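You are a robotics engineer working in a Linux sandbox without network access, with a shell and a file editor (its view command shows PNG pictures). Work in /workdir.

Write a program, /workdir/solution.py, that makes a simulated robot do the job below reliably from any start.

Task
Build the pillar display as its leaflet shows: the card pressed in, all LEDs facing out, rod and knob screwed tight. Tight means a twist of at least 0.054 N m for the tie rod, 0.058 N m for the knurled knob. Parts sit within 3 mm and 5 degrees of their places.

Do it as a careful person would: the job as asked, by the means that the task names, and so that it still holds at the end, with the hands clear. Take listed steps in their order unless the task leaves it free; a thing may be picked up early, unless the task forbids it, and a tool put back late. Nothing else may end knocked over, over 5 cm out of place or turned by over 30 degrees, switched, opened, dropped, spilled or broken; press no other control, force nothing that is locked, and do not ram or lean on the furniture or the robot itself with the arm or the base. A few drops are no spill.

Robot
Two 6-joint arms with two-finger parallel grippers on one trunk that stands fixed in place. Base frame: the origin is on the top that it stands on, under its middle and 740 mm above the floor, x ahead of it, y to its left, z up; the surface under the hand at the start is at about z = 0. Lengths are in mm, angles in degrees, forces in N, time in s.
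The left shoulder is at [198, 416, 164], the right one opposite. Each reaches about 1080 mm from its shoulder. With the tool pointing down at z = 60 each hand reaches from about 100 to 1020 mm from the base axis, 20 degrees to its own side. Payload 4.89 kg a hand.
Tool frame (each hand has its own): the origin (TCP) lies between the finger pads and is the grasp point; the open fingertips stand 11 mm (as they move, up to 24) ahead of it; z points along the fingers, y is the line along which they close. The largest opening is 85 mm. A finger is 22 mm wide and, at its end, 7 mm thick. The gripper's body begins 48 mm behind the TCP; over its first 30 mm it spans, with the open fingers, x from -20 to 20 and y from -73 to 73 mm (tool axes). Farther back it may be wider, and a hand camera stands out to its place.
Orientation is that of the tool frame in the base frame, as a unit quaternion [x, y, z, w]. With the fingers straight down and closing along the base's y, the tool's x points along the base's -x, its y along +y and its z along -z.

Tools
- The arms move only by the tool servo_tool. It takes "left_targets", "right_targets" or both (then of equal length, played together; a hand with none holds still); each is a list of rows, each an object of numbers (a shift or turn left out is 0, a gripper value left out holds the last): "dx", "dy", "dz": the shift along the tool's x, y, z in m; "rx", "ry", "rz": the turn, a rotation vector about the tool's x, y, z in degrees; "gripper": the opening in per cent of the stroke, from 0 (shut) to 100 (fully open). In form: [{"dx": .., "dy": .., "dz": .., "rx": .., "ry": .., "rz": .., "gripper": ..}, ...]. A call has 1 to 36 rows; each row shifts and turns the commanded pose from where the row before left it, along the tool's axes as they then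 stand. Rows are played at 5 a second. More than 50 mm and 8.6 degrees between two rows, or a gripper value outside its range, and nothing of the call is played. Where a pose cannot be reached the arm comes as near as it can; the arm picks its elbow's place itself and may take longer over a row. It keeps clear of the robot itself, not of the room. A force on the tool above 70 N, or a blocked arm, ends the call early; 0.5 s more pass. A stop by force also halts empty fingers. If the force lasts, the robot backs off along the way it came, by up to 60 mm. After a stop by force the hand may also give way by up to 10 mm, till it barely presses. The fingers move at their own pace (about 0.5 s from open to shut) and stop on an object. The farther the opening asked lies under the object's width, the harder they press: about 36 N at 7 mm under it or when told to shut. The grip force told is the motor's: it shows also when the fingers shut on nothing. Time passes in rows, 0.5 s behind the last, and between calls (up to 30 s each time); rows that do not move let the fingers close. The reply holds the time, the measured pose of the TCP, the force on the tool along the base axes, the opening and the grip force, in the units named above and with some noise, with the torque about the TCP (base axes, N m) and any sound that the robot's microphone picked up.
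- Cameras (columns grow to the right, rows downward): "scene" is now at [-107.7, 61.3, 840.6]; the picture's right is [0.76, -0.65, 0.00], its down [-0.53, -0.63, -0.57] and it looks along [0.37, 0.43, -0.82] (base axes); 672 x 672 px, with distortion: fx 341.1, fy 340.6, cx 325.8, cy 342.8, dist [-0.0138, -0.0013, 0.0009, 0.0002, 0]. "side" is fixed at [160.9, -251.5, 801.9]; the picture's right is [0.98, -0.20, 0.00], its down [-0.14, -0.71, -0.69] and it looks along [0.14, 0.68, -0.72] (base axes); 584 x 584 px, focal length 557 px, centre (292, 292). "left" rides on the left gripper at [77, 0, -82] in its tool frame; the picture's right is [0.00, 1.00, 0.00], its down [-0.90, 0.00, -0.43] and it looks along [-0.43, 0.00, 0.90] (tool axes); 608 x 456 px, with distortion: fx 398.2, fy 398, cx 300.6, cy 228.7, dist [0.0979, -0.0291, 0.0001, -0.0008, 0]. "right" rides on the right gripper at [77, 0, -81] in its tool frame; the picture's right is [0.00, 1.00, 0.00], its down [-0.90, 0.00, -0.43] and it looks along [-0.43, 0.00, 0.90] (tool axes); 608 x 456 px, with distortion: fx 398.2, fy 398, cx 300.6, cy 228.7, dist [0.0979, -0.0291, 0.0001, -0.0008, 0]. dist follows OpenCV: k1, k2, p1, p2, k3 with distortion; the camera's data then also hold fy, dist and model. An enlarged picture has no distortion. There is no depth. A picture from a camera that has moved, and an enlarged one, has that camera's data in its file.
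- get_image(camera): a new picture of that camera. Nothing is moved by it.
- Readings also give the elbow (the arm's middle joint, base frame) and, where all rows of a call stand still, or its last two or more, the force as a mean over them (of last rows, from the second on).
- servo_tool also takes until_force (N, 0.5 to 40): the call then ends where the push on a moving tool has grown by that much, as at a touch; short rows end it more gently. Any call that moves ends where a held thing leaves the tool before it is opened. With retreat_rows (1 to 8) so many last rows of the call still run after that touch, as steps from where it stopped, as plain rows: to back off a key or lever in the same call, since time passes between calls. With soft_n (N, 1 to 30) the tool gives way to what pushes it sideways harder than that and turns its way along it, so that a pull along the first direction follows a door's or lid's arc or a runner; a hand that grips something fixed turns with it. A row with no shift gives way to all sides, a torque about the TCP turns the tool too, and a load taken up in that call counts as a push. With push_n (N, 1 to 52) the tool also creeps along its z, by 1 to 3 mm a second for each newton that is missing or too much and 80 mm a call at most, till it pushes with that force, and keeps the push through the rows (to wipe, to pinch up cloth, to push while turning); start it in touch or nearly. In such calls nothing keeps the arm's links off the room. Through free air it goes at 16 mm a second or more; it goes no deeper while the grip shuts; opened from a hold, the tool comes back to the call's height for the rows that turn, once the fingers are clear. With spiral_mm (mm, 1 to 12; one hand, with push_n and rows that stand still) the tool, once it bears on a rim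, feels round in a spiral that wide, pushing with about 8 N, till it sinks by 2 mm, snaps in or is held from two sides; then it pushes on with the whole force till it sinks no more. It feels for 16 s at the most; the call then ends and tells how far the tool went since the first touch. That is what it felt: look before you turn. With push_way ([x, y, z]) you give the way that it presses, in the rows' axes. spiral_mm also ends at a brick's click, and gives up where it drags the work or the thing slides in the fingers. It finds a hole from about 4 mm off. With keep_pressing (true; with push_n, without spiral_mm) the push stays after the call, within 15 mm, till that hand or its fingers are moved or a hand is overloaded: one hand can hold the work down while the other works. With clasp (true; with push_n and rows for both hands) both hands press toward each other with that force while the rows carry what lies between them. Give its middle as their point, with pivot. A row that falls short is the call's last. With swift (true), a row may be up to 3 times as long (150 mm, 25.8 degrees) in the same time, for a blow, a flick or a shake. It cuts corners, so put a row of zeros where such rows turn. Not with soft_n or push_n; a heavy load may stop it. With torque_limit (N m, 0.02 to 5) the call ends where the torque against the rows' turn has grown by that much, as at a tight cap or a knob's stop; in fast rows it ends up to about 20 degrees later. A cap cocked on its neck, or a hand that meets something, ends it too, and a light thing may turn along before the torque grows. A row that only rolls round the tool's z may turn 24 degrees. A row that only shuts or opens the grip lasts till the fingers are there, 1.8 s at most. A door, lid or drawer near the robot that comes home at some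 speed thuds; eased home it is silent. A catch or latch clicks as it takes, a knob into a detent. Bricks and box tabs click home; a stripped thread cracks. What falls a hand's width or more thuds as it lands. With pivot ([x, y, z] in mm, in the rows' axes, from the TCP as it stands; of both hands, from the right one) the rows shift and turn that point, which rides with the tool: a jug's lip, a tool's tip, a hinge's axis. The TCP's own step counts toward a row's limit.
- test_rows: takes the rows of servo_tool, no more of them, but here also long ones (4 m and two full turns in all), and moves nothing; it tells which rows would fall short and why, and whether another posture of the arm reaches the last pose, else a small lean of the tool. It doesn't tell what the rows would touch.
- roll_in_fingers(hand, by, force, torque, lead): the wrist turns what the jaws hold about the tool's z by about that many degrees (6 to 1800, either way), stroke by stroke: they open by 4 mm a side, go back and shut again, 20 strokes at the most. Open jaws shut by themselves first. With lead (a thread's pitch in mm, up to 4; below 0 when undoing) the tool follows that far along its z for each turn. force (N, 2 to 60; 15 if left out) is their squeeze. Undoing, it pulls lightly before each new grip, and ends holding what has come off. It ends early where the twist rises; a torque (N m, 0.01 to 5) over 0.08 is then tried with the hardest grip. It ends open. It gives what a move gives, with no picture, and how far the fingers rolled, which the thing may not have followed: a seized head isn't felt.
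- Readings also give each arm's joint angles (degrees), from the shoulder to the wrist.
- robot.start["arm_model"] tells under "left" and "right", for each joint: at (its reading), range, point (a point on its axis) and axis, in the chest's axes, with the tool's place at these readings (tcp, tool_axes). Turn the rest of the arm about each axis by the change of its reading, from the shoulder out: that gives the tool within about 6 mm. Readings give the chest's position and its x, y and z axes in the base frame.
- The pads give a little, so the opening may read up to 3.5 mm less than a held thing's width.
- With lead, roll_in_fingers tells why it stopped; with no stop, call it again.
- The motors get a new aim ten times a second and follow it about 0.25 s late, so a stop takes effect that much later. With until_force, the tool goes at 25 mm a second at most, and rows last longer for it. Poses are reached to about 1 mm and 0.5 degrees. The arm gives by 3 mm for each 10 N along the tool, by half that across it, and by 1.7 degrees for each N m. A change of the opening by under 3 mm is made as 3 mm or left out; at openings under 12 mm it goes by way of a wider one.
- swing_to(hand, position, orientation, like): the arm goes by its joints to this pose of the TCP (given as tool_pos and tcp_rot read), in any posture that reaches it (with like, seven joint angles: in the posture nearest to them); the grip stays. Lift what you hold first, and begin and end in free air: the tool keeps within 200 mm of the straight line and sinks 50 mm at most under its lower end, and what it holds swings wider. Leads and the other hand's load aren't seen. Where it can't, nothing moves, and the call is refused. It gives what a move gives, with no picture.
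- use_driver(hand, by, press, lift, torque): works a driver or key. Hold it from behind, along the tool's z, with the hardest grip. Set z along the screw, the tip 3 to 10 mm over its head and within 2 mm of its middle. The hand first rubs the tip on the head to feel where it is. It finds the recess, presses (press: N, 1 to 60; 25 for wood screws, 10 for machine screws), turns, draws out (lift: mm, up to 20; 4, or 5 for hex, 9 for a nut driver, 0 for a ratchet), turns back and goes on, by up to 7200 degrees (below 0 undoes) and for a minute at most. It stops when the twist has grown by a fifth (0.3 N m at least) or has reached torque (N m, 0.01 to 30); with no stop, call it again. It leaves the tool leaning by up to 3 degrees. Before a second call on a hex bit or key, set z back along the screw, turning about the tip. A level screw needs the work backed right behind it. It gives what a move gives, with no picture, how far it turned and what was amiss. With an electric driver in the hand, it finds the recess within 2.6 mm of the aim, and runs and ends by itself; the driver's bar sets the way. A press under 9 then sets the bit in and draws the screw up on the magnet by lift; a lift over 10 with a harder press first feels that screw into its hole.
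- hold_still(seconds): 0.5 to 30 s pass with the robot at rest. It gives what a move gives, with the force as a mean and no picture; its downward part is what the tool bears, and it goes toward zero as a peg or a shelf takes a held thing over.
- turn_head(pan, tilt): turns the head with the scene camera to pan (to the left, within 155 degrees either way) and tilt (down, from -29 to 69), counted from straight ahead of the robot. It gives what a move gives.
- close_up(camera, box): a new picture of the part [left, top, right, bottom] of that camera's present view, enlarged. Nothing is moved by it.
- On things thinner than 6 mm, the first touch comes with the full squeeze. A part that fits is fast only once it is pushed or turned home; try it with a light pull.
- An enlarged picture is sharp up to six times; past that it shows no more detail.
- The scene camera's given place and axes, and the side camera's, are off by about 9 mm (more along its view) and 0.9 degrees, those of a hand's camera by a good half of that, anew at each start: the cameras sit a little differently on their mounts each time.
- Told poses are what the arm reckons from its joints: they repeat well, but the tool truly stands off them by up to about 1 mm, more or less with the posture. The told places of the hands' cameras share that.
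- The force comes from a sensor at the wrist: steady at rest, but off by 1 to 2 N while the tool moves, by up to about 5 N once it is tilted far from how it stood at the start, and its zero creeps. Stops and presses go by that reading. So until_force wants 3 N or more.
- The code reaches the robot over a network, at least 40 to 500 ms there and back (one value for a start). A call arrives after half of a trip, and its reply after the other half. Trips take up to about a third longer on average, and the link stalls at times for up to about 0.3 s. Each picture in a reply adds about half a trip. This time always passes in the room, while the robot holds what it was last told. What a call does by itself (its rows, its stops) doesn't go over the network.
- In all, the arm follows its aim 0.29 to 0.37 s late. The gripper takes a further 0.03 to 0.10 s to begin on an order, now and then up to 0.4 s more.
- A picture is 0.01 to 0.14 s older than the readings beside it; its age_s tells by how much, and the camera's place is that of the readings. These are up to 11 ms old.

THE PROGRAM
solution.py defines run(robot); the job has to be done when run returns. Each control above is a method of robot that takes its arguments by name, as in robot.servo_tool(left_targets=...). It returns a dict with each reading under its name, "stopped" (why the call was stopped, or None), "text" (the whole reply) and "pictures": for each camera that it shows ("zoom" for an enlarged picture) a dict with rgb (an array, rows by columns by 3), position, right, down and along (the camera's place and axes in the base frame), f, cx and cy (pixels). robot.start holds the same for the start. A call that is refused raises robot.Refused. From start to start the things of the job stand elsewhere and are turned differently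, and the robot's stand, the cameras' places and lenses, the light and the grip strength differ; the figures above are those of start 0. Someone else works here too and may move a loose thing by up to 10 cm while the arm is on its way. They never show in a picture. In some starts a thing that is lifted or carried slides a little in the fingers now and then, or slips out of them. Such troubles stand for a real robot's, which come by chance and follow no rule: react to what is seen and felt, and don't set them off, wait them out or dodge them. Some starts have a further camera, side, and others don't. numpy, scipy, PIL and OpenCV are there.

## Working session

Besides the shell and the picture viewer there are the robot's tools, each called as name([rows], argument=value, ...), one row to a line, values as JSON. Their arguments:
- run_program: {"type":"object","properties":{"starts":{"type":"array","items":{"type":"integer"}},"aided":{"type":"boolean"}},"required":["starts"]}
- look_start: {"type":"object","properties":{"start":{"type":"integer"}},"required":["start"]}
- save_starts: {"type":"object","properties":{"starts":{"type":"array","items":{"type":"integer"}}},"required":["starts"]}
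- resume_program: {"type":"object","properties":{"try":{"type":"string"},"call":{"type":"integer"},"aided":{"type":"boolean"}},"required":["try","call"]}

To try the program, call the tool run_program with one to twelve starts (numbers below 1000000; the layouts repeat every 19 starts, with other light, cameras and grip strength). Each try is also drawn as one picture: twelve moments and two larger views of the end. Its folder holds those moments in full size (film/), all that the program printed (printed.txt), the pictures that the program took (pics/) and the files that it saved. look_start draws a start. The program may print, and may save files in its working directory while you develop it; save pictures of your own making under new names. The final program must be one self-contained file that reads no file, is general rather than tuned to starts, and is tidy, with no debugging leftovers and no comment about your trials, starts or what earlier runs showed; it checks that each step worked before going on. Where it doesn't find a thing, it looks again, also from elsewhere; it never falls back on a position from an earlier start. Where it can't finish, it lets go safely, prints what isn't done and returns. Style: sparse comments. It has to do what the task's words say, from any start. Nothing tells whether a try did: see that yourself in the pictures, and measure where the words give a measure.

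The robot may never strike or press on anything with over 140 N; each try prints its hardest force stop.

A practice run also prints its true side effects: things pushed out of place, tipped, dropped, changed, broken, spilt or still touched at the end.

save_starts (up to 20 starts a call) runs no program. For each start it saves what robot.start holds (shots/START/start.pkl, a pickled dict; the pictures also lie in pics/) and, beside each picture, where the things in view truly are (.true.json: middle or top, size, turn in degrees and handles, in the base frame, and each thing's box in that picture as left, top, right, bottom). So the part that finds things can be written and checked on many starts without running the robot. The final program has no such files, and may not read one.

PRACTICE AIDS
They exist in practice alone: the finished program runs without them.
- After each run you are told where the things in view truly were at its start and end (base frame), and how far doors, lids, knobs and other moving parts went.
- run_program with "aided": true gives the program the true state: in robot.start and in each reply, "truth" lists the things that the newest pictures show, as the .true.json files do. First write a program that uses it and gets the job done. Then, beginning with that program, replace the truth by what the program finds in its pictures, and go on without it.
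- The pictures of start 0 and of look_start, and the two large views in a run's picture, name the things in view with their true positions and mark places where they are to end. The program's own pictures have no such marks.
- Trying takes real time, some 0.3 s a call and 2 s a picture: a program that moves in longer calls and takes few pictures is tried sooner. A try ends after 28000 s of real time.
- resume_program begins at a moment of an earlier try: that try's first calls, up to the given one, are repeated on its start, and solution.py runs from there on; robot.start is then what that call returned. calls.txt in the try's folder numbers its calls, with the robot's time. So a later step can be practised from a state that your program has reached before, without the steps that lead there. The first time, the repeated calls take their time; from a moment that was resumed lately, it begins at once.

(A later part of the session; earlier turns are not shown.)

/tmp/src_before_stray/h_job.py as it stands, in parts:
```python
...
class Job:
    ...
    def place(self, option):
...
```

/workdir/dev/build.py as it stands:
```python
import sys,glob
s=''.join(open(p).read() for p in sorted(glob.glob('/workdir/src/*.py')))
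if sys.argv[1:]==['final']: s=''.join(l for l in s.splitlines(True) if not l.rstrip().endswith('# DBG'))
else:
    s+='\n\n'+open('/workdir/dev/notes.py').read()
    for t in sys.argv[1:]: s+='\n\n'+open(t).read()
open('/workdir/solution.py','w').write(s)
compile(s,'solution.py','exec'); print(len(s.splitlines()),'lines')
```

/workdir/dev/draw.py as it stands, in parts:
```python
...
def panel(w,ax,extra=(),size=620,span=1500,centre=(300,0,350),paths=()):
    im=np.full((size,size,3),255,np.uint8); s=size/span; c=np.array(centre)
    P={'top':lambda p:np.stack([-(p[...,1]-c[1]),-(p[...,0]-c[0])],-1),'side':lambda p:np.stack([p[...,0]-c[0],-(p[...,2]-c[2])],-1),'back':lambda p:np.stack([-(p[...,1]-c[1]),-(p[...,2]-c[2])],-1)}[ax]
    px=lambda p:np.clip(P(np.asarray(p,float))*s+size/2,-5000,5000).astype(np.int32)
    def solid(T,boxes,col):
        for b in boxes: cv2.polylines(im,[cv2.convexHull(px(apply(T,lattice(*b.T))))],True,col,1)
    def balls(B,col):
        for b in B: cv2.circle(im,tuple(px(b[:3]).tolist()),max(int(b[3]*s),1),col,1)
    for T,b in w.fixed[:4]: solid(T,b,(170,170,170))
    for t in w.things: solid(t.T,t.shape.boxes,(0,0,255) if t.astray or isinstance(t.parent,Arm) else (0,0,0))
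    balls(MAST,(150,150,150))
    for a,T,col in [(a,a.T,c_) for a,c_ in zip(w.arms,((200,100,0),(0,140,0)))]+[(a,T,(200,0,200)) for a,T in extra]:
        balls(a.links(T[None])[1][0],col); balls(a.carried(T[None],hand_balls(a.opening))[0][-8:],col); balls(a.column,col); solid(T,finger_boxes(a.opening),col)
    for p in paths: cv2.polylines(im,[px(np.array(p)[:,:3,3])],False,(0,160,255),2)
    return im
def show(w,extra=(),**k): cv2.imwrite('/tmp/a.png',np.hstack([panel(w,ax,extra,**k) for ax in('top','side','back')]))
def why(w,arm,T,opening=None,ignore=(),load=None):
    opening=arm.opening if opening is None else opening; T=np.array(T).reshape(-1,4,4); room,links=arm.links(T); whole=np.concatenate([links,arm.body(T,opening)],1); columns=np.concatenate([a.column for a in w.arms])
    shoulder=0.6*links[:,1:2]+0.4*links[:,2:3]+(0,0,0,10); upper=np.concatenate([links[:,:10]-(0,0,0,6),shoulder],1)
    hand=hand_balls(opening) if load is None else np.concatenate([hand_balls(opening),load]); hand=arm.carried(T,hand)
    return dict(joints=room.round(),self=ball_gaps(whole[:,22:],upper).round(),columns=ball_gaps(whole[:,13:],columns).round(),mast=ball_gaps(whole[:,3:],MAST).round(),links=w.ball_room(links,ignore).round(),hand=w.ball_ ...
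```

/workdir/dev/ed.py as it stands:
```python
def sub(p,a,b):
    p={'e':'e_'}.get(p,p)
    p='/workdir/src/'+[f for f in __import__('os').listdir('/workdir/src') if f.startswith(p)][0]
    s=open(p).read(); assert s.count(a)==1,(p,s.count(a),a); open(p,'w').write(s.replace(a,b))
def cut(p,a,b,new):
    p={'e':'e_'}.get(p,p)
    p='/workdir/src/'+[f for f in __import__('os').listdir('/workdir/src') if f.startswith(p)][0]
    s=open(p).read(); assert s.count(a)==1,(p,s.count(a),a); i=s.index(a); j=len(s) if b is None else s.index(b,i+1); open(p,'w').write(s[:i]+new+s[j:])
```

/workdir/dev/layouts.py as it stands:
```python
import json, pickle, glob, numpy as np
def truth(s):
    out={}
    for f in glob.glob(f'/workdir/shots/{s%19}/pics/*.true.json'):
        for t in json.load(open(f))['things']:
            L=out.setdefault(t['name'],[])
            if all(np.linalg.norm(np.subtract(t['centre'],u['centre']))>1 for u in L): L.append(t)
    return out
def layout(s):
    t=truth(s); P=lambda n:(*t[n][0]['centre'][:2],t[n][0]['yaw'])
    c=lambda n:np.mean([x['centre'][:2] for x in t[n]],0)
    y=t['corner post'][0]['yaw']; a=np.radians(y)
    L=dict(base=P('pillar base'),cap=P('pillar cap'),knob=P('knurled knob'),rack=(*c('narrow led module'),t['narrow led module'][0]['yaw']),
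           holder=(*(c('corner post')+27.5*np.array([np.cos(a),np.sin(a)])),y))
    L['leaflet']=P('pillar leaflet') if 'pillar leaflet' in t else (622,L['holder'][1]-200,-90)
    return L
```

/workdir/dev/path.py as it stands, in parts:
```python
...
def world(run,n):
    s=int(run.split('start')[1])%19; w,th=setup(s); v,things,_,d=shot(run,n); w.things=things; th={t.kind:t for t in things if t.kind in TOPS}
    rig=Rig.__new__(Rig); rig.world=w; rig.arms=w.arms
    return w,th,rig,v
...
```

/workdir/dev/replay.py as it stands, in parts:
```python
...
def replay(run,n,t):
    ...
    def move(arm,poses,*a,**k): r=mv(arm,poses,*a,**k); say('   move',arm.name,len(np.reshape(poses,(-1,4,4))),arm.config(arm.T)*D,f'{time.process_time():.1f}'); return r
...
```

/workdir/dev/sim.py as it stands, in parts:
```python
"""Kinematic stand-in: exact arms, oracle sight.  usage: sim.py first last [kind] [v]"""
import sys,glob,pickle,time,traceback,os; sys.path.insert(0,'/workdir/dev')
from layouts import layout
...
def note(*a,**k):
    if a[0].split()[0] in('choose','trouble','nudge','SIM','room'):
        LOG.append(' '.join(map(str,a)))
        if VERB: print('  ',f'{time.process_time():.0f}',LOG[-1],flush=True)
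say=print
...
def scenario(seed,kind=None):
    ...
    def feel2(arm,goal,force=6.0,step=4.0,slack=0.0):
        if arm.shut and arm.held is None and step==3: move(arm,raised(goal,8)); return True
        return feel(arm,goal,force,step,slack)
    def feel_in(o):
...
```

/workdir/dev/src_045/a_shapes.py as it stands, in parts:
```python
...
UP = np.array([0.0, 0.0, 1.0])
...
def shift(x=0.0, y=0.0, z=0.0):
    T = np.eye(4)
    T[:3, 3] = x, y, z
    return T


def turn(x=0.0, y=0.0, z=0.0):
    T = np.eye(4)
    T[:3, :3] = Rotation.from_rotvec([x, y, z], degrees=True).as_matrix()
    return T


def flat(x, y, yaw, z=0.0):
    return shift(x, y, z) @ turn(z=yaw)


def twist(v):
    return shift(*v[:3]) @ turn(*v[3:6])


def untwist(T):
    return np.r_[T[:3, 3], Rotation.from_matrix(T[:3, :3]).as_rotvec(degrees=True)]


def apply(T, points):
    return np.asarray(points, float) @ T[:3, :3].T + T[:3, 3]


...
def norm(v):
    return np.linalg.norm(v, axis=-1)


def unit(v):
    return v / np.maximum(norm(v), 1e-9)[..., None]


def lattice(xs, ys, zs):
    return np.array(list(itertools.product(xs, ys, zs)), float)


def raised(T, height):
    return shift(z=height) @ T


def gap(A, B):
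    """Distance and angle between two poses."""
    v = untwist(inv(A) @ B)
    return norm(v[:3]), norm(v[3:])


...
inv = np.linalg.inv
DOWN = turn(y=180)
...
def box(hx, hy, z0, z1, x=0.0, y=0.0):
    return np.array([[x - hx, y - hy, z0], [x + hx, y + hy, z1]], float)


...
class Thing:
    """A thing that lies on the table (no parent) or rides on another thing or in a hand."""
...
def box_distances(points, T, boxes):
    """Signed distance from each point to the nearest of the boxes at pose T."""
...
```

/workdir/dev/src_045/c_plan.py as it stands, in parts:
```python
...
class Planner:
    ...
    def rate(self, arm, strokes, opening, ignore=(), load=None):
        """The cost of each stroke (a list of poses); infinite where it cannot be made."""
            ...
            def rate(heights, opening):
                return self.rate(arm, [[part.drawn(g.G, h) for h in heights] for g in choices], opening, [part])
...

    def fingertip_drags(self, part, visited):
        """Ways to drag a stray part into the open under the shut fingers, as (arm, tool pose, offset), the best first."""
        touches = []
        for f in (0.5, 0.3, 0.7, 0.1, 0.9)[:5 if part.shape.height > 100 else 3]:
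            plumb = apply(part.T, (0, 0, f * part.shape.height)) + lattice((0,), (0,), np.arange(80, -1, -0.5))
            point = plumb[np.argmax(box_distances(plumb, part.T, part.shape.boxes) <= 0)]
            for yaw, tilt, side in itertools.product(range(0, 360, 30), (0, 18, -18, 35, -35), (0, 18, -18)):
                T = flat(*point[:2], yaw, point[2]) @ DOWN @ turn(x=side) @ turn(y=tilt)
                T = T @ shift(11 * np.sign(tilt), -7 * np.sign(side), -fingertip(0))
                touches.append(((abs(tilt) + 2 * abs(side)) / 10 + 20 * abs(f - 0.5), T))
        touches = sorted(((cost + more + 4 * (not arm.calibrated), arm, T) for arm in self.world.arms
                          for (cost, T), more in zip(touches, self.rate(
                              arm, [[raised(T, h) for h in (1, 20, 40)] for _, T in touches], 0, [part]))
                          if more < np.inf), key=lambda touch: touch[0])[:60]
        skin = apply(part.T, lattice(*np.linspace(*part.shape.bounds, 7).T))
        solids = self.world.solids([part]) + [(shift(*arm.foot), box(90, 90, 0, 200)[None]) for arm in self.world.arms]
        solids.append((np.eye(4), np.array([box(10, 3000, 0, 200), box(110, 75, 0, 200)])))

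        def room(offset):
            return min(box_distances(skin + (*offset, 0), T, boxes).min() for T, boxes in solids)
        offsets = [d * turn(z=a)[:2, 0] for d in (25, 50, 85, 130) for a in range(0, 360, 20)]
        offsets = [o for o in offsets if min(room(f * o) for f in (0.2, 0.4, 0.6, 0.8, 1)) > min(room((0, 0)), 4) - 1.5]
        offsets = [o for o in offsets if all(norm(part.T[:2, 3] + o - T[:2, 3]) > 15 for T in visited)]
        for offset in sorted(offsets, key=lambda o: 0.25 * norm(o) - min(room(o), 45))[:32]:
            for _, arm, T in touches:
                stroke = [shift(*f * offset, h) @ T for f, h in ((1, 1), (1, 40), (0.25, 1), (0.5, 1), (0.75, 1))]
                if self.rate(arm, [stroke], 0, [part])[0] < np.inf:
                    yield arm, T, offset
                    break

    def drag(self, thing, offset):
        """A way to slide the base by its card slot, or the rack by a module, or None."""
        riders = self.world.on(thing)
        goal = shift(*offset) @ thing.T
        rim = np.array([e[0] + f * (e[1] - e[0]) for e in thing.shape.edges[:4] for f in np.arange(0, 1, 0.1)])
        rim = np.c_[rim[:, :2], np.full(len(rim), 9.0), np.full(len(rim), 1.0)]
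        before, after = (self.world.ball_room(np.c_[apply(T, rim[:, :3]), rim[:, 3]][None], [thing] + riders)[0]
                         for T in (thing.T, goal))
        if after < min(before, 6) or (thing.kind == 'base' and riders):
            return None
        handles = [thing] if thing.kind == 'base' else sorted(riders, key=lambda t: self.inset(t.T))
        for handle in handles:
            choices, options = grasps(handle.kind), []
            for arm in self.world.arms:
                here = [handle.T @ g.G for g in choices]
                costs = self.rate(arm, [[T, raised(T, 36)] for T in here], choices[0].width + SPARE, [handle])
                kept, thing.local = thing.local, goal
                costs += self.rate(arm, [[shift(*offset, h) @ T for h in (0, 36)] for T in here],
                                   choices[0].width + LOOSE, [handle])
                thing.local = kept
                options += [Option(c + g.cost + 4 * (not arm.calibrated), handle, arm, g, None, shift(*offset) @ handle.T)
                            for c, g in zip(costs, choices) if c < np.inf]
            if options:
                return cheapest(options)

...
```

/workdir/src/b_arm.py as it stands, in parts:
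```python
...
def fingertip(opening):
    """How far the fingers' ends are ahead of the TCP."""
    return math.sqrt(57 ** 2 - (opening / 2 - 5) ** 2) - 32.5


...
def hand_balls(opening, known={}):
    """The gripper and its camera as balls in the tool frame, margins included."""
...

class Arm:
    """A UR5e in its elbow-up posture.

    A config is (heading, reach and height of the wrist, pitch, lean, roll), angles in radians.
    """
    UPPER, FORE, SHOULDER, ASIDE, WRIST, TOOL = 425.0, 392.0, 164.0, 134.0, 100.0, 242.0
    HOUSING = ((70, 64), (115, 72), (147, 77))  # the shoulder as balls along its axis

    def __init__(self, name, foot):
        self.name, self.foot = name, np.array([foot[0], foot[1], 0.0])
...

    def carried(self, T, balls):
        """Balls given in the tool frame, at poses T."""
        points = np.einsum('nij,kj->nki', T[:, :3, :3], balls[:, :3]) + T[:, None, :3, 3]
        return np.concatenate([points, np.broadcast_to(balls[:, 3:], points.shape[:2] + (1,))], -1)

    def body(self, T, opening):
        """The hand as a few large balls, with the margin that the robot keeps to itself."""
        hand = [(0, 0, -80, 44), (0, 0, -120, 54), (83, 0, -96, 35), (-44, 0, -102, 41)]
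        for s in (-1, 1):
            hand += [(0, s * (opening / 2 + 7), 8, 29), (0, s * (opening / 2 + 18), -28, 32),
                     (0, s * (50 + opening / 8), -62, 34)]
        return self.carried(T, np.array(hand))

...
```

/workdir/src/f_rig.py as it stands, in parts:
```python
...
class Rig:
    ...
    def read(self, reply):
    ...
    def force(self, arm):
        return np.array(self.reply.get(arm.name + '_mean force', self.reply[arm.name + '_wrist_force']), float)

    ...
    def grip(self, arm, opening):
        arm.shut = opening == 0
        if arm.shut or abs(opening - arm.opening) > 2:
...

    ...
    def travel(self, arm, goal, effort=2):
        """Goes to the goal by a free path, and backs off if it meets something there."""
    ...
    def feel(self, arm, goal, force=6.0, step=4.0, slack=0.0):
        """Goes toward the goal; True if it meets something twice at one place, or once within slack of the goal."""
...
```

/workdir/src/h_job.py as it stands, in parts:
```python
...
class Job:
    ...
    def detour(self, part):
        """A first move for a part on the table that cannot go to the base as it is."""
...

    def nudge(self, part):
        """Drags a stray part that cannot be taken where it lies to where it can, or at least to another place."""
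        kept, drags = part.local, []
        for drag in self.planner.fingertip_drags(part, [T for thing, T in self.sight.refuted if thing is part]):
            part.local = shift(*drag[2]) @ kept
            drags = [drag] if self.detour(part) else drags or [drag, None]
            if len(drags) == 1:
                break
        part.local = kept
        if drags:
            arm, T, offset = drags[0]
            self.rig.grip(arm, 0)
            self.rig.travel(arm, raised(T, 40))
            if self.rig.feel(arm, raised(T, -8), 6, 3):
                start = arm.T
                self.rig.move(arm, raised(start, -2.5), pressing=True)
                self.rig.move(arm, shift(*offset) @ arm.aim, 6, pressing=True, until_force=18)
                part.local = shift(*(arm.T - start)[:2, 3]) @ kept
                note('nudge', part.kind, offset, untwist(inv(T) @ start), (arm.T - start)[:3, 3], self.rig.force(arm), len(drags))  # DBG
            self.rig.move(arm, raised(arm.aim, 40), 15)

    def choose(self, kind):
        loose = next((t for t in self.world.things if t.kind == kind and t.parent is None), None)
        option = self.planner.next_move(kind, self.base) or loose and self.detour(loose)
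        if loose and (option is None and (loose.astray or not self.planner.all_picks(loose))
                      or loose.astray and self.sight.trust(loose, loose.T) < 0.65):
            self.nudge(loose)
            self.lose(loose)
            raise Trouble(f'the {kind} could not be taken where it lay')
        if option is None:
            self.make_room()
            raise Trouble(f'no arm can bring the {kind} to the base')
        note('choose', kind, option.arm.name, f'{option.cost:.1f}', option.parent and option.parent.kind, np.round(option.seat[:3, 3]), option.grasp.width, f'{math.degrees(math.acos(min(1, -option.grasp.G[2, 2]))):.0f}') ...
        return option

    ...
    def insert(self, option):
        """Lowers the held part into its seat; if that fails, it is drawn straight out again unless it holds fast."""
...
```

```bash
cd /workdir && export OMP_NUM_THREADS=1 OPENBLAS_NUM_THREADS=1 && sed -n '303,314p' runs/045_start78/trace.txt | cut -c1-230; grep " nudge " runs/045_start78/log.txt | tail -4;  sed -n '/^def lying/,/^def /p;/^SHAPES/,/^def /p' src/a_shapes.py; grep -h " nudge " runs/04[0-3]*/log.txt | cut -c1-120 | head -20; cat /tmp/f0.txt | cut -c1-120 | tail -15
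```

```text
1418.6 r 19 {'until_force': 6} [ 496.8 -139.8   30.6] 0.0 [-1.8, -0.6, 4.3] stopped in row 16 (right hand): the force on the tool changed by as much as was asked; the commanded pose now   {"right joints allow a turn about the tool
1419.8 r 6 {'until_force': 6} [ 496.7 -139.8   30.6] 0.0 [-1.5, -0.3, 4.3] stopped in row 3 (right hand): the force on the tool changed by as much as was asked; the commanded pose now l  {"right joints allow a turn about the tool'
1421.1 r 3 {} [ 496.8 -139.8   30.6] 0.0 [-1.9, -0.8, 7.4]   {"right joints allow a turn about the tool's z of": [180.0, -160.0]}
1423.3 r 17 {'until_force': 18} [ 490.8 -111.6   30.9] 0.0 [-0.9, -0.1, 2.3] stopped in row 7 (right hand): the force on the tool passed its limit at 70 N (the readings are from after the  {"right joints allow a turn about the too
1424.5 r 1 {} [ 491.  -111.3   31.2] 8.1 [-1.4, -0.7, 2.6]   {"right joints allow a turn about the tool's z of": [180.0, -160.0], 'stops so far': '1, the hardest at 70 N'}
1434.2 r 1 {} [ 491.  -111.3   31.1] 0.0 [-1.6, -0.5, 2.0]   {"right joints allow a turn about the tool's z of": [180.0, -160.0], 'stops so far': '1, the hardest at 70 N'}
1436.6 r 8 {} [ 497.2 -139.2   68.8] 0.0 [-1.0, 0.3, 2.0]   {"right joints allow a turn about the tool's z of": [180.0, -160.0], 'stops so far': '1, the hardest at 70 N'}
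1440.4 r 19 {'until_force': 6} [ 497.2 -139.2   30.7] 0.0 [-1.6, -0.7, 2.8] stopped in row 16 (right hand): the force on the tool changed by as much as was asked; the commanded pose now   {"right joints allow a turn about the tool
1441.5 r 6 {'until_force': 6} [ 497.2 -139.3   30.7] 0.0 [-1.4, -0.9, 3.1] stopped in row 3 (right hand): the force on the tool changed by as much as was asked; the commanded pose now l  {"right joints allow a turn about the tool'
1442.9 r 3 {} [ 497.2 -139.3   30.7] 0.0 [-2.7, -1.4, 7.7]   {"right joints allow a turn about the tool's z of": [180.0, -160.0], 'stops so far': '1, the hardest at 70 N'}
1444.8 r 17 {'until_force': 18} [ 493.5 -116.4   30.8] 0.0 [-0.8, -0.7, 2.7] stopped in row 6 (right hand): the force on the tool passed its limit at 70 N (the readings are from after the  {"right joints allow a turn about the too
1445.9 r 1 {} [ 493.6 -116.7   31.1] 8.1 [-0.6, -1.0, 3.0]   {"right joints allow a turn about the tool's z of": [180.0, -160.0], 'stops so far': '2, the hardest at 70 N'}
1038 nudge card [-14.76  83.71] [-0.26 -0.27 -2.52 -0.14  0.08 -0.02] [-0.8  4.6 -0.1] [-3.1  2.7  6.1] 1
1153 nudge card [-14.76  83.71] [-0.08 -0.17 -2.62 -0.2   0.3  -0.13] [-3.  15.7 -0.3] [-3.4  1.4  6. ] 1
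1265 nudge card [-14.76  83.71] [ 0.21 -0.09 -1.92 -0.25  0.05 -0.13] [-2.3 12.5  0.2] [-1.3  1.5  3.6] 1
1465 nudge card [-14.76  83.71] [ 0.74  0.43 -2.42  0.14 -0.08 -0.02] [-1.6  8.8 -0.1] [-2.2  2.   5.4] 1
SHAPES = {
    'base': Shape(
        [box(65, 65, 0, 34), box(20.1, 4.5, 34, 42, y=17)],
        edges=outline(65, 65, 34) + outline(20.1, 4.5, 42, y=17)
        + [e for i, j in CORNERS for e in outline(8.95, 8.95, 34, 37.5 * i, 37.5 * j)]),
    'holder': Shape([box(80, 55, 0, 28)], edges=outline(80, 55, 28) + outline(80, 55, 0)),
    'rack': Shape([box(50, 105, 0, 28)], edges=outline(50, 105, 28) + outline(50, 105, 0)),
    'card': Shape(
        [box(20, 1, 7, 59), box(16, 1, 0, 7), box(13, 3.5, 34, 52)],
        edges=slab(20, 1, 7, 59) + outline(16, 1, 0) + slab(13, 3.5, 34, 52)),
    'rod': Shape(rounds=[(5.95, 7.1, 123), (3, 125.2, 155.5), (2.1, 155.5, 157.1), (3, 0, 6)]),
    'post': Shape(
        [box(7.5, 7.5, 0, 141)],
        edges=uprights(7.5, 7.5, 2, 139) + cross(141, 6.65, 3, 3.55) + cross(1.4, 7.5, 2.1, 3.55)),
    'module': Shape(
        [box(29.4, 2.5, 0, 120, y=-4), box(33, 1.5, 1.3, 118.7), box(24.5, 2.5, 2, 118, y=4)],
        edges=slab(29.4, 2.5, 0, 120, y=-4) + slab(33, 1.5, 1.3, 118.7)[:8] + outline(32.4, 0.8, 120)[1::2]
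        + slab(24.5, 2.5, 2, 118, y=4)),
    'cap': Shape(
        [box(49.5, 49.5, 0, 12), box(17, 17, 12, 26)],
        edges=slab(49.5, 49.5, 0, 12) + outline(17, 17, 26) + circle(3.4, 26, n=8)),
    'knob': Shape(rounds=[(13.6, 0, 17)], rough=0.6),
}

SEATS = {
    'card': [shift(0, 17, 35.5)],
    'rod': [shift(z=26.5)],
    'post': [shift(37.5 * i, 37.5 * j, 14) for i, j in CORNERS],
    'module': [turn(z=a) @ shift(0, -37.5, 34) for a in (0, 90, 180, 270)],
    'cap': [shift(z=148.5)],
    'knob': [shift(z=174.5)],
}
# How far above its seat a part meets the mouth that takes it.
STROKE = {'card': 6.5, 'rod': 7.5, 'post': 20, 'module': 121, 'cap': 35, 'knob': 9}
# Turns about its own axis that leave a part the same.
TURNS = {'card': (0,), 'post': range(0, 360, 90), 'module': (0,), 'cap': range(0, 360, 90),
         'rod': range(0, 360, 45), 'knob': range(0, 360, 45)}
ORDER = ('card', 'rod') + ('post',) * 4 + ('module',) * 4 + ('cap', 'knob')


class Thing:
    """A thing that lies on the table (no parent) or rides on another thing or in a hand."""

    def __init__(self, kind, local, parent=None):
        self.kind, self.local, self.parent = kind, local, parent
        self.shape = SHAPES[kind]
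        self.home = None if parent is None else (parent, local)
        self.views, self.sunk = [], 0  # for a part that went astray: the pictures that show it, and how deep it may stick

    @property
    def T(self):
        return self.local if self.parent is None else self.parent.T @ self.local

    def attach(self, parent, T):
        self.parent = parent
        self.local = T if parent is None else inv(parent.T) @ T

    @property
    def astray(self):
        return self.parent is None and bool(self.views)

    @property
    def upright(self):
        return self.T[2, 2] > 0.85

    @property
    def solid(self):
        return self.T, self.shape.boxes

    def corners(self):
        return apply(self.T, lattice(*self.shape.bounds.T))

    def drawn(self, G, distance):
        """The tool's pose in a grasp G, drawn back along an upright part, or else upward along the pads."""
        y = (self.T @ G)[:3, 1]
        return shift(*distance * (self.T[:3, 2] if self.upright else (UP - y[2] * y) / (1 - y[2] ** 2))) @ self.T @ G


def end_for_end(part):
def lying(part):
    """The poses in which a part lies flat on the table, with its middle over the origin."""
    low, high = part.shape.bounds
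    return [shift(z=high[1]) @ turn(x=90) @ turn(z=a) @ shift(z=-high[2] / 2)
            for a in range(0, 360, 90 if high[0] == high[1] else 180)]


def misfit(part, T):
1169 nudge module [ 38.3  -32.14] [ 0.21  0.82 -4.9   0.11  0.11  0.11] [ 4.  -3.4  0.9] [-0.3 -0.5  0. ] 1
1264 nudge module [ 38.3  -32.14] [ 0.02  0.85 -5.51  0.11 -0.11 -0.  ] [ 36.4 -30.9   1.3] [-8.79  5.35  8.83] 1
3171 nudge module [ -22.57 -128.03] [-1.5   0.81 -2.13 -0.07  0.07  0.05] [ -22.9 -129.8   -2.6] [-3.65  0.77 -1.98] 1
5130 nudge module [ -22.57 -128.03] [-0.15 -0.54  3.77  0.11  0.34 -0.23] [ -21.5 -127.5   -2.3] [-1.95  0.64  0.54] 1
5882 nudge module [ -22.57 -128.03] [-0.12 -0.23  3.77 -0.11  0.   -0.11] [ -22.1 -127.9   -2.9] [-1.97  0.76  2.43] 1
6928 nudge module [-130.    0.] [-0.78  0.32  5.26 -0.23  0.11 -0.11] [-129.6   -0.3   -2.8] [-1.25  0.78  1.1 ] 1
1839 nudge module [-14.76 -83.71] [-0.27  0.08  3.52  0.16  0.28  0.09] [-14.4 -82.8  -2. ] [-0.35 -0.51 -0.19] 1
2746 nudge module [-85.   0.] [ 0.4   0.32  1.11 -0.16 -0.04  0.1 ] [-84.4  -0.9  -2.1] [-0.29 -1.26  0.28] 1
L0 ok 15s rows 1308 ['room [0. 0.] [29.  5.]'] cL3 rL1 pL0 pL1 pL1 pL5 mL7 mL7 mL8 mL8 cL1 kL4
L1 ok 11s rows 1311 [] cR3 rR0 pR0 pR1 pR0 pR0 mR5 mR6 mR6 mR6 cR4 kR3
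L2 ok 10s rows 1251 [] cR3 rR0 pR1 pR0 pR0 pR1 mR6 mR5 mR6 mR6 cR0 kR4
L3 ok 24s rows 1626 [] cR10 rL1 pL0 pL0 pL1 pL2 mL6 mR6 mR6 mR5 cL0 kR4
L4 ok 10s rows 1275 [] cL4 rL1 pL2 pL1 pL1 pL0 mL4 mL6 mL6 mL7 cL0 kL3
L5 ok 10s rows 1240 [] cR4 rR0 pR0 pR1 pR0 pR1 mR6 mR5 mR6 mR6 cR4 kR3
L6 ok 13s rows 1429 ['room [15. -1.] [0. 0.]'] cL3 rL0 pL0 pL0 pL0 pL1 mL6 mL8 mL8 mL7 cL0 kL4* kL3
L7 ok 10s rows 1288 [] cR4 rR0 pR0 pR0 pR1 pR0 mR5 mR6 mR5 mR6 cR2 kR3
L8 ok 11s rows 1365 ['room [73. 17.] [0. 0.]'] cL4 rL0 pL0 pL0 pL0 pL1 mL6 mL6 mL7 mL7 cL0 kL4
```

```bash
cd /workdir && cat src/a_shapes.py | sed -n 1,258p
```

```text
"""Builds the pillar display: card, tie rod, four posts, four LED modules, cap and knob.

Lengths are in mm and angles in degrees; poses are 4 x 4 matrices.
"""
import itertools
import math
from contextlib import suppress
from functools import lru_cache

import cv2
import numpy as np
from scipy.optimize import least_squares
from scipy.sparse.csgraph import dijkstra
from scipy.spatial.transform import Rotation

UP = np.array([0.0, 0.0, 1.0])


class Trouble(Exception):
    """A step did not work."""


# ---------------------------------------------------------------- poses

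def shift(x=0.0, y=0.0, z=0.0):
    T = np.eye(4)
    T[:3, 3] = x, y, z
    return T


def turn(x=0.0, y=0.0, z=0.0):
    T = np.eye(4)
    T[:3, :3] = Rotation.from_rotvec([x, y, z], degrees=True).as_matrix()
    return T


def flat(x, y, yaw, z=0.0):
    return shift(x, y, z) @ turn(z=yaw)


def twist(v):
    return shift(*v[:3]) @ turn(*v[3:6])


def untwist(T):
    return np.r_[T[:3, 3], Rotation.from_matrix(T[:3, :3]).as_rotvec(degrees=True)]


def apply(T, points):
    return np.asarray(points, float) @ T[:3, :3].T + T[:3, 3]


def yaw_of(T):
    return math.degrees(math.atan2(T[1, 0], T[0, 0]))


def norm(v):
    return np.linalg.norm(v, axis=-1)


def unit(v):
    return v / np.maximum(norm(v), 1e-9)[..., None]


def lattice(xs, ys, zs):
    return np.array(list(itertools.product(xs, ys, zs)), float)


def raised(T, height):
    return shift(z=height) @ T


def gap(A, B):
    """Distance and angle between two poses."""
    v = untwist(inv(A) @ B)
    return norm(v[:3]), norm(v[3:])


def blend(A, B, f):
    v = untwist(inv(A) @ B)
    return A @ twist(f * v)


inv = np.linalg.inv
DOWN = turn(y=180)


# ---------------------------------------------------------------- the kit

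def box(hx, hy, z0, z1, x=0.0, y=0.0):
    return np.array([[x - hx, y - hy, z0], [x + hx, y + hy, z1]], float)


def outline(hx, hy, z, x=0.0, y=0.0):
    c = [(x + i * hx, y + j * hy, z) for i, j in ((-1, -1), (1, -1), (1, 1), (-1, 1))]
    return [(c[k], c[(k + 1) % 4]) for k in range(4)]


def uprights(hx, hy, z0, z1, x=0.0, y=0.0):
    return [((x + i * hx, y + j * hy, z0), (x + i * hx, y + j * hy, z1)) for i in (-1, 1) for j in (-1, 1)]


def circle(r, z, x=0.0, y=0.0, n=16):
    c = [(x + r * math.cos(a), y + r * math.sin(a), z) for a in np.linspace(0, 2 * math.pi, n + 1)]
    return list(zip(c, c[1:]))


def cross(z, outer, groove, core):
    """The section of a corner post."""
    quarter = [(core, groove), (outer, groove), (outer, outer), (groove, outer), (groove, core)]
    c = [tuple(p) for a in range(0, 360, 90) for p in apply(flat(0, 0, a, z), np.c_[quarter, np.zeros(5)])]
    return list(zip(c, c[1:] + c[:1]))


def slab(hx, hy, z0, z1, y=0.0):
    return outline(hx, hy, z0, y=y) + uprights(hx, hy, z0, z1, y=y) + outline(hx, hy, z1, y=y)


class Shape:
    """Boxes, round pieces (radius, foot, top), the edges that show in pictures and how rough these are."""

    def __init__(self, boxes=(), rounds=(), edges=(), rough=0.3):
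        self.boxes = np.array(list(boxes) + [box(r, r, a, b) for r, a, b in rounds])
        self.screens = np.array(list(boxes) + [box(0.7 * r, 0.7 * r, a, b) for r, a, b in rounds])
        self.rounds, self.rough = rounds, rough
        self.edges = np.array(edges, float).reshape(-1, 2, 3)
        self.bounds = np.array([self.boxes[:, 0].min(0), self.boxes[:, 1].max(0)])
        self.height = self.bounds[1, 2]


CORNERS = ((1, 1), (-1, 1), (-1, -1), (1, -1))
POST_HOLES = ((0, -32), (0, 32), (-55, -32), (-55, 32))
RACK_SLOTS = (-81, -27, 27, 81)

SHAPES = {
    'base': Shape(
        [box(65, 65, 0, 34), box(20.1, 4.5, 34, 42, y=17)],
        edges=outline(65, 65, 34) + outline(20.1, 4.5, 42, y=17)
        + [e for i, j in CORNERS for e in outline(8.95, 8.95, 34, 37.5 * i, 37.5 * j)]),
    'holder': Shape([box(80, 55, 0, 28)], edges=outline(80, 55, 28) + outline(80, 55, 0)),
    'rack': Shape([box(50, 105, 0, 28)], edges=outline(50, 105, 28) + outline(50, 105, 0)),
    'card': Shape(
        [box(20, 1, 7, 59), box(16, 1, 0, 7), box(13, 3.5, 34, 52)],
        edges=slab(20, 1, 7, 59) + outline(16, 1, 0) + slab(13, 3.5, 34, 52)),
    'rod': Shape(rounds=[(5.95, 7.1, 123), (3, 125.2, 155.5), (2.1, 155.5, 157.1), (3, 0, 6)]),
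    'post': Shape(
        [box(7.5, 7.5, 0, 141)],
        edges=uprights(7.5, 7.5, 2, 139) + cross(141, 6.65, 3, 3.55) + cross(1.4, 7.5, 2.1, 3.55)),
    'module': Shape(
        [box(29.4, 2.5, 0, 120, y=-4), box(33, 1.5, 1.3, 118.7), box(24.5, 2.5, 2, 118, y=4)],
        edges=slab(29.4, 2.5, 0, 120, y=-4) + slab(33, 1.5, 1.3, 118.7)[:8] + outline(32.4, 0.8, 120)[1::2]
        + slab(24.5, 2.5, 2, 118, y=4)),
    'cap': Shape(
        [box(49.5, 49.5, 0, 12), box(17, 17, 12, 26)],
        edges=slab(49.5, 49.5, 0, 12) + outline(17, 17, 26) + circle(3.4, 26, n=8)),
    'knob': Shape(rounds=[(13.6, 0, 17)], rough=0.6),
}

SEATS = {
    'card': [shift(0, 17, 35.5)],
    'rod': [shift(z=26.5)],
    'post': [shift(37.5 * i, 37.5 * j, 14) for i, j in CORNERS],
    'module': [turn(z=a) @ shift(0, -37.5, 34) for a in (0, 90, 180, 270)],
    'cap': [shift(z=148.5)],
    'knob': [shift(z=174.5)],
}
# How far above its seat a part meets the mouth that takes it.
STROKE = {'card': 6.5, 'rod': 7.5, 'post': 20, 'module': 121, 'cap': 35, 'knob': 9}
# Turns about its own axis that leave a part the same.
TURNS = {'card': (0,), 'post': range(0, 360, 90), 'module': (0,), 'cap': range(0, 360, 90),
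         'rod': range(0, 360, 45), 'knob': range(0, 360, 45)}
ORDER = ('card', 'rod') + ('post',) * 4 + ('module',) * 4 + ('cap', 'knob')


class Thing:
    """A thing that lies on the table (no parent) or rides on another thing or in a hand."""

    def __init__(self, kind, local, parent=None):
        self.kind, self.local, self.parent = kind, local, parent
        self.shape = SHAPES[kind]
        self.home = None if parent is None else (parent, local)
        self.views, self.sunk = [], 0  # for a part that went astray: the pictures that show it, and how deep it may stick

    @property
    def T(self):
        return self.local if self.parent is None else self.parent.T @ self.local

    def attach(self, parent, T):
        self.parent = parent
        self.local = T if parent is None else inv(parent.T) @ T

    @property
    def astray(self):
        return self.parent is None and bool(self.views)

    @property
    def upright(self):
        return self.T[2, 2] > 0.85

    @property
    def solid(self):
        return self.T, self.shape.boxes

    def corners(self):
        return apply(self.T, lattice(*self.shape.bounds.T))

    def drawn(self, G, distance):
        """The tool's pose in a grasp G, drawn back along an upright part, or else upward along the pads."""
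        y = (self.T @ G)[:3, 1]
        return shift(*distance * (self.T[:3, 2] if self.upright else (UP - y[2] * y) / (1 - y[2] ** 2))) @ self.T @ G


def end_for_end(part):
    return shift(z=part.shape.height) @ turn(y=180)


def lying(part):
    """The poses in which a part lies flat on the table, with its middle over the origin."""
    low, high = part.shape.bounds
    return [shift(z=high[1]) @ turn(x=90) @ turn(z=a) @ shift(z=-high[2] / 2)
            for a in range(0, 360, 90 if high[0] == high[1] else 180)]


def misfit(part, T):
    """How far a part's outermost points are from where they would be at pose T."""
    points = lattice(*part.shape.bounds.T) * ((0, 0, 1) if part.shape.rounds else 1)
    return norm(apply(part.T, points) - apply(T, points)).max()


def laid_flat(part, T):
    """The pose nearest to T in which a part lies flat on the table."""
    place = flat(*apply(T, (0, 0, part.shape.height / 2))[:2], math.degrees(math.atan2(T[0, 2], -T[1, 2])))
    return min((place @ rest for rest in lying(part)), key=lambda rest: gap(rest, T)[1])


def stock(holder, rack):
    """The parts as they come, standing in the two holders."""
    parts = [Thing('card', shift(55, 32, 4), holder), Thing('rod', shift(54, -33, 4), holder)]
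    parts += [Thing('post', shift(x, y, 4), holder) for x, y in POST_HOLES]
    return parts + [Thing('module', shift(0, y, 4), rack) for y in RACK_SLOTS]


def box_distances(points, T, boxes):
    """Signed distance from each point to the nearest of the boxes at pose T."""
    p = (points - T[:3, 3]) @ T[:3, :3]
    best = np.inf
    for low, high in boxes:
        d = np.abs(p - (low + high) / 2) - (high - low) / 2
        best = np.minimum(best, norm(np.maximum(d, 0)) + np.minimum(d.max(-1), 0))
    return best


def fill(low, high, largest):
    """Balls (x, y, z, radius) that fill a box."""
    low, high = np.minimum(low, high), np.maximum(low, high)
    r = min((high - low).min() / 2, largest)
    axes = [np.linspace(a + r, b - r, math.ceil((b - a - 2 * r) / (1.5 * r) - 1e-6) + 1) for a, b in zip(low, high)]
    return np.array([(*p, r) for p in itertools.product(*axes)])
```

```bash
cd /workdir && export OMP_NUM_THREADS=1 OPENBLAS_NUM_THREADS=1 && cat > /tmp/e.py <<'E'
import sys; sys.path.insert(0,'/workdir/dev')
from ed import *
cut('c',"    def fingertip_drags(self, part, visited):","    def drag(self, thing, offset):",'''    def behind(self, part, bearing):
        """Places for the shut fingers from which to push a stray part on a bearing, as (arm, pose), the best first."""
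        poses, costs = [], []
        for f in (0.5, 0.3, 0.7, 0.1, 0.9)[:5 if part.shape.height > 100 else 3]:
            x, y, z = apply(part.T, (0, 0, f * part.shape.height))
            for yaw, tilt, side in itertools.product(range(0, 360, 45), (0, 20, -20, 38, -38), (0, 20, -20)):
                T = flat(x, y, bearing + yaw, max(z - 2, 1.5)) @ DOWN @ turn(x=side) @ turn(y=tilt)
                poses.append(T @ shift(11 * np.sign(tilt), -7 * np.sign(side), -fingertip(0)))
                costs.append((abs(tilt) + abs(side)) / 10 + 30 * abs(f - 0.5) + 2 * (yaw % 90 > 0))
        poses, backs = np.array(poses), np.outer(np.arange(0, 110, 2), turn(z=bearing)[:3, 0])
        tips = carried(poses, hand_balls(0)[hand_balls(0)[:, 2] > 0])[:, None]
        gaps = box_distances(tips[..., :3] - backs[:, None], *part.solid) - tips[..., 3]
        poses[:, :3, 3] -= backs[(gaps.min(-1) > 1.5).argmax(1)]
        strokes = [[raised(T, h) for h in (0, 15, 40)] for T in poses]
        found = [(cost + 4 * (not arm.calibrated), arm, T) for arm in self.world.arms
                 for cost, T in zip(costs + self.rate(arm, strokes, 0), poses) if cost < np.inf]
        return [place[1:] for place in sorted(found, key=lambda place: place[0])[:20]]

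    def pushes(self, part, visited):
        """Ways to push a stray part into the open, as (arm, tool pose, offset), the best first."""
        skin = apply(part.T, lattice(*np.linspace(*part.shape.bounds, 7).T))
        solids = self.world.solids([part]) + [(shift(*arm.foot), box(90, 90, 0, 200)[None]) for arm in self.world.arms]
        solids.append((np.eye(4), np.array([box(10, 3000, 0, 200), box(110, 75, 0, 200)])))

        def room(offset):
            return min(box_distances(skin + offset, T, boxes).min() for T, boxes in solids)
        ways, places = [], {}
        for distance, bearing in itertools.product((25, 50, 85, 130), range(0, 360, 20)):
            offset = distance * turn(z=bearing)[:3, 0]
            if (min(room(f * offset) for f in (0.2, 0.4, 0.6, 0.8, 1)) > min(room(0), 4) - 1.5
                    and all(norm(part.T[:3, 3] + offset - T[:3, 3]) > 15 for T in visited)):
                ways.append((0.25 * distance - min(room(offset), 45), bearing, offset))
        for _, bearing, offset in sorted(ways, key=lambda way: way[0]):
            if bearing not in places:
                places[bearing] = self.behind(part, bearing)
            for arm, T in places[bearing]:
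                stroke = [shift(*f * offset) @ T for f in (1, 0.25, 0.5, 0.75)] + [shift(*offset + 40 * UP) @ T]
                if self.rate(arm, [stroke], 0, [part])[0] < np.inf:
                    yield arm, T, offset
                    break

''')
cut('h',"    def nudge(self, part):","    def choose(self, kind):",'''    def nudge(self, part):
        """Pushes a stray part that cannot be taken where it lies to where it can, or at least to another place."""
        kept, best = part.local, None
        visited = [T for thing, T in self.sight.refuted if thing is part]
        for push in itertools.islice(self.planner.pushes(part, visited), 24):
            part.local = shift(*push[2]) @ kept
            good = self.detour(part)
            best = push if good or not best else best
            if good:
                break
        part.local = kept
        if best:
            arm, T, offset = best
            self.rig.grip(arm, 0)
            self.rig.travel(arm, raised(T, 40))
            self.rig.feel(arm, raised(T, -3), 5, 3, 5)
            start = raised(arm.T, 1.5)
            if gap(start, T)[0] < 4:
                self.rig.move(arm, start)
                self.rig.feel(arm, shift(*offset) @ start, 7, 3)
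                part.local = shift(*(arm.T - start)[:2, 3]) @ kept
                self.rig.move(arm, shift(*-3 * unit(offset)) @ arm.aim)
            note('nudge', part.kind, offset, untwist(inv(T) @ start), (arm.T - start)[:3, 3], self.rig.force(arm), bool(good))  # DBG
            self.rig.move(arm, raised(arm.aim, 40), 15)

''')
sub('b','''    def carried(self, T, balls):
        """Balls given in the tool frame, at poses T."""
        points = np.einsum('nij,kj->nki', T[:, :3, :3], balls[:, :3]) + T[:, None, :3, 3]
        return np.concatenate([points, np.broadcast_to(balls[:, 3:], points.shape[:2] + (1,))], -1)

''','')
sub('b','''class Arm:
''','''def carried(T, balls):
    """Balls given in the tool frame, at poses T."""
    points = np.einsum('nij,kj->nki', T[:, :3, :3], balls[:, :3]) + T[:, None, :3, 3]
    return np.concatenate([points, np.broadcast_to(balls[:, 3:], points.shape[:2] + (1,))], -1)


class Arm:
''')
E
python3 /tmp/e.py && sed -i 's/self\.carried(/carried(/; s/arm\.carried(/carried(/' src/*.py && sed -i 's/a\.carried(/carried(/; s/arm\.carried(/carried(/' dev/draw.py && grep -n "carried" src/*.py && python3 - <<'E'
s=open('/workdir/dev/sim.py').read()
s=s.replace("        if arm.shut and arm.held is None and step==3: move(arm,raised(goal,8)); return True\n","")
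open('/workdir/dev/sim.py','w').write(s)
E
cat > /tmp/t8.py <<'E'
import sys; sys.path.insert(0,'/workdir/dev')
from replay import *
import sim
job=replay('045_start78',18,411); w=job.world
card=Thing('card',twist(np.array([503.39,-171.55,3.5,0.86,126.89,126.89]))); card.views=[1]; card.home=(job.sight.kit['holder'],shift(55,32,4))
w.things=[t for t in w.things if t.kind!='card']+[card]
t0=time.process_time()
for k,(arm,T,o) in enumerate(job.planner.pushes(card,[])):
    say(k,arm.name,T[:3,3],T[:3,2]*100,T[:3,1]*100,o,f'{time.process_time()-t0:.1f}')
    if k==0: first=(arm,T)
    if k>12: break
first[0].opening=0
show(w,[first],span=500,centre=(480,-120,150))
E
python3 /tmp/t8.py
```

```text
src/b_arm.py:46:def carried(T, balls):
src/b_arm.py:131:        return carried(T, np.array(hand))
src/b_arm.py:139:            balls.append(carried(T, np.c_[axis, np.full(4, norm(half) + 10)]))
src/b_arm.py:213:            hand = carried(T[live], hand)
src/c_plan.py:226:        tips = carried(poses, hand_balls(0)[hand_balls(0)[:, 2] > 0])[:, None]
src/f_rig.py:157:            balls = carried(np.array([first, last]), self.load(arm) if arm.held else hand_balls(arm.opening))
0 right [ 527. -153.   29.] [ 19. -43. -88.] [-88.  32. -34.] [-23.   9.   0.] 1.2
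1 left [ 525. -144.   29.] [ 32. -34. -88.] [94. -0. 34.] [-25.   0.   0.] 1.7
2 right [ 527. -161.   27.] [ 47. -40. -79.] [-64. -77.   0.] [-19.  16.   0.] 2.1
3 left [ 527. -136.   29.] [ 42. -21. -88.] [88. 32. 34.] [-23.  -9.   0.] 2.6
4 left [ 524. -177.   28.] [ 17. -30. -94.] [87. 50.  0.] [-12.  22.   0.] 3.1
5 left [ 524. -177.   28.] [ 17. -30. -94.] [87. 50.  0.] [-25.  43.   0.] 3.1
6 right [ 529. -113.   27.] [ 40. -47. -79.] [-77. -64.   0.] [-19. -16.   0.] 3.6
7 left [ 525. -144.   29.] [ 32. -34. -88.] [94. -0. 34.] [-50.   0.   0.] 3.6
8 right [ 512. -187.   26.] [  -0.    0. -100.] [-98. -17.   0.] [-4. 25.  0.] 4.1
9 right [ 512. -187.   26.] [  -0.    0. -100.] [-98. -17.   0.] [-9. 49.  0.] 4.1
10 right [ 527. -161.   27.] [ 47. -40. -79.] [-64. -77.   0.] [-38.  32.   0.] 4.1
11 right [ 525. -105.   27.] [ 17.  30. -94.] [47. 81. 34.] [-13. -22.   0.] 4.7
12 right [ 527. -153.   29.] [ 19. -43. -88.] [-88.  32. -34.] [-47.  17.   0.] 4.7
13 right [ 511. -101.   26.] [   0.   -0. -100.] [17. 98.  0.] [ -4. -25.   0.] 5.3
```

View /tmp/a.png

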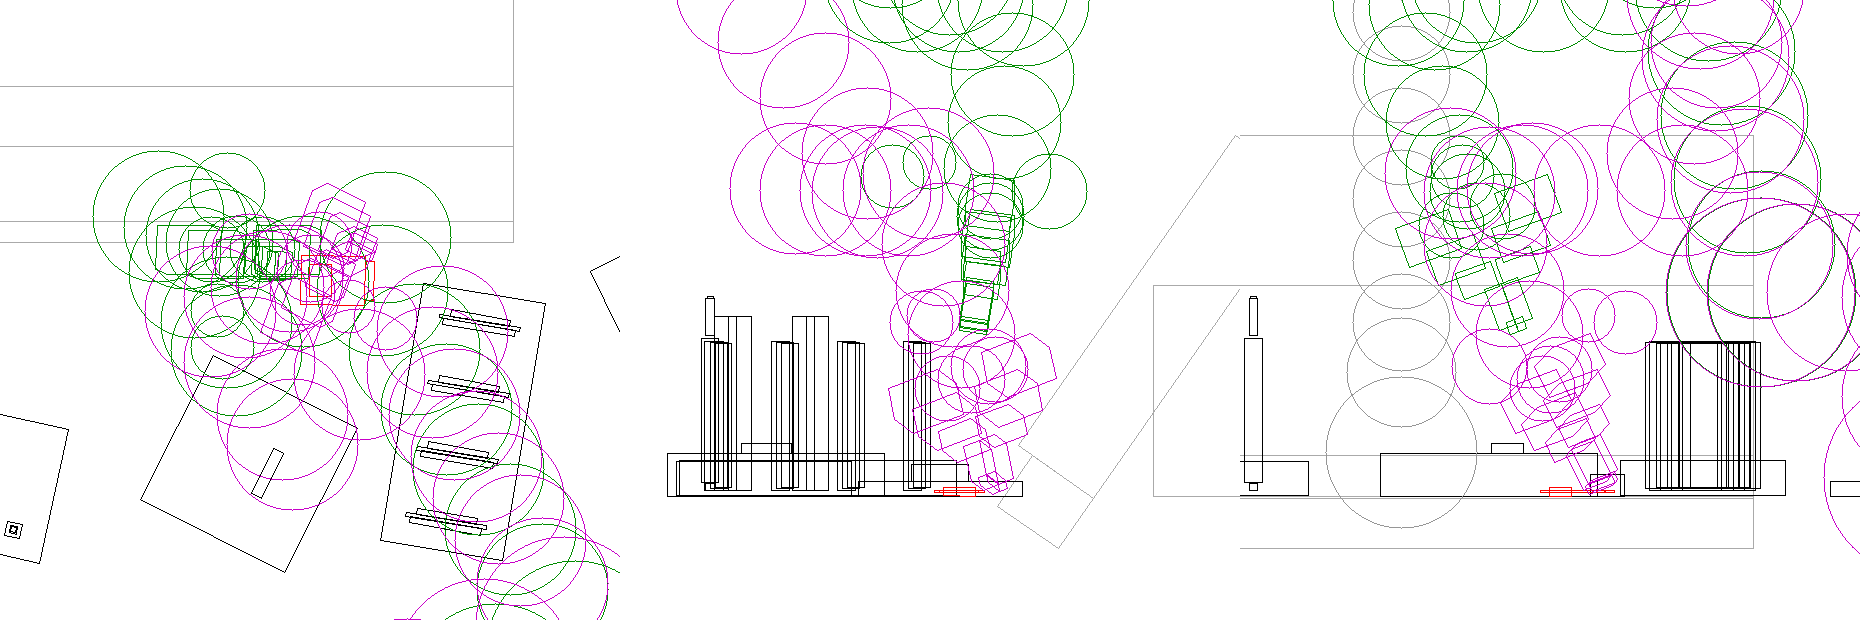

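```bash
cd /workdir && export OMP_NUM_THREADS=1 OPENBLAS_NUM_THREADS=1 && cat > /tmp/e.py <<'E'
import sys; sys.path.insert(0,'/workdir/dev')
from ed import *
sub('c','''        poses, costs = [], []
        for f in''','''        poses, costs, way = [], [], turn(z=bearing)[:3, 0]
        for f in''')
sub('c','''                poses.append(T @ shift(11 * np.sign(tilt), -7 * np.sign(side), -fingertip(0)))
                costs.append((abs(tilt) + abs(side)) / 10 + 30 * abs(f - 0.5) + 2 * (yaw % 90 > 0))
        poses, backs = np.array(poses), np.outer(np.arange(0, 110, 2), turn(z=bearing)[:3, 0])
''','''                if (way @ T[:3, :2] * T[2, :2]).max() < 0.08:  # the lowest corner leads, so as not to ride up
                    poses.append(T @ shift(11 * np.sign(tilt), -7 * np.sign(side), -fingertip(0)))
                    costs.append((abs(tilt) + abs(side)) / 10 + 30 * abs(f - 0.5) + 2 * (yaw % 90 > 0))
        poses, backs = np.array(poses), np.outer(np.arange(110), way)
''')
sub('c',"(gaps.min(-1) > 1.5)","(gaps.min(-1) > 2)")
E
python3 /tmp/e.py && python3 /tmp/t8.py && python3 dev/build.py && awk '$2>405 && $2<416' runs/045_start78/calls.txt; awk '$2>185 && $2<195' runs/045_start78/calls.txt
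```

```text
0 left [ 525. -150.   27.] [ 58. -21. -79.] [-34. -94.   0.] [-23.   9.   0.] 1.1
1 left [ 524. -142.   27.] [ 62.  -0. -79.] [  -0. -100.    0.] [-25.   0.   0.] 1.4
2 right [ 527. -161.   27.] [ 47. -40. -79.] [-64. -77.   0.] [-19.  16.   0.] 1.7
3 left [ 525. -134.   27.] [ 58.  21. -79.] [ 34. -94.   0.] [-23.  -9.   0.] 2.0
4 left [ 524. -177.   28.] [ 17. -30. -94.] [87. 50.  0.] [-12.  22.   0.] 2.4
5 left [ 524. -177.   28.] [ 17. -30. -94.] [87. 50.  0.] [-25.  43.   0.] 2.4
6 right [ 529. -113.   27.] [ 40. -47. -79.] [-77. -64.   0.] [-19. -16.   0.] 2.7
7 left [ 524. -142.   27.] [ 62.  -0. -79.] [  -0. -100.    0.] [-50.   0.   0.] 2.7
8 right [ 512. -186.   26.] [  -0.    0. -100.] [-98. -17.   0.] [-4. 25.  0.] 3.1
9 right [ 512. -186.   26.] [  -0.    0. -100.] [-98. -17.   0.] [-9. 49.  0.] 3.1
10 right [ 527. -161.   27.] [ 47. -40. -79.] [-64. -77.   0.] [-38.  32.   0.] 3.1
11 right [ 525. -105.   27.] [ 17.  30. -94.] [47. 81. 34.] [-13. -22.   0.] 3.5
12 left [ 525. -150.   27.] [ 58. -21. -79.] [-34. -94.   0.] [-47.  17.   0.] 3.5
13 right [ 511. -101.   26.] [   0.   -0. -100.] [17. 98.  0.] [ -4. -25.   0.] 3.9
2822 lines
147 407.7 s servo_tool
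148 407.9 s close_up
149 411.1 s servo_tool
150 411.2 s close_up
76 188.0 s servo_tool
77 188.1 s close_up
78 191.4 s servo_tool
79 191.5 s close_up
```

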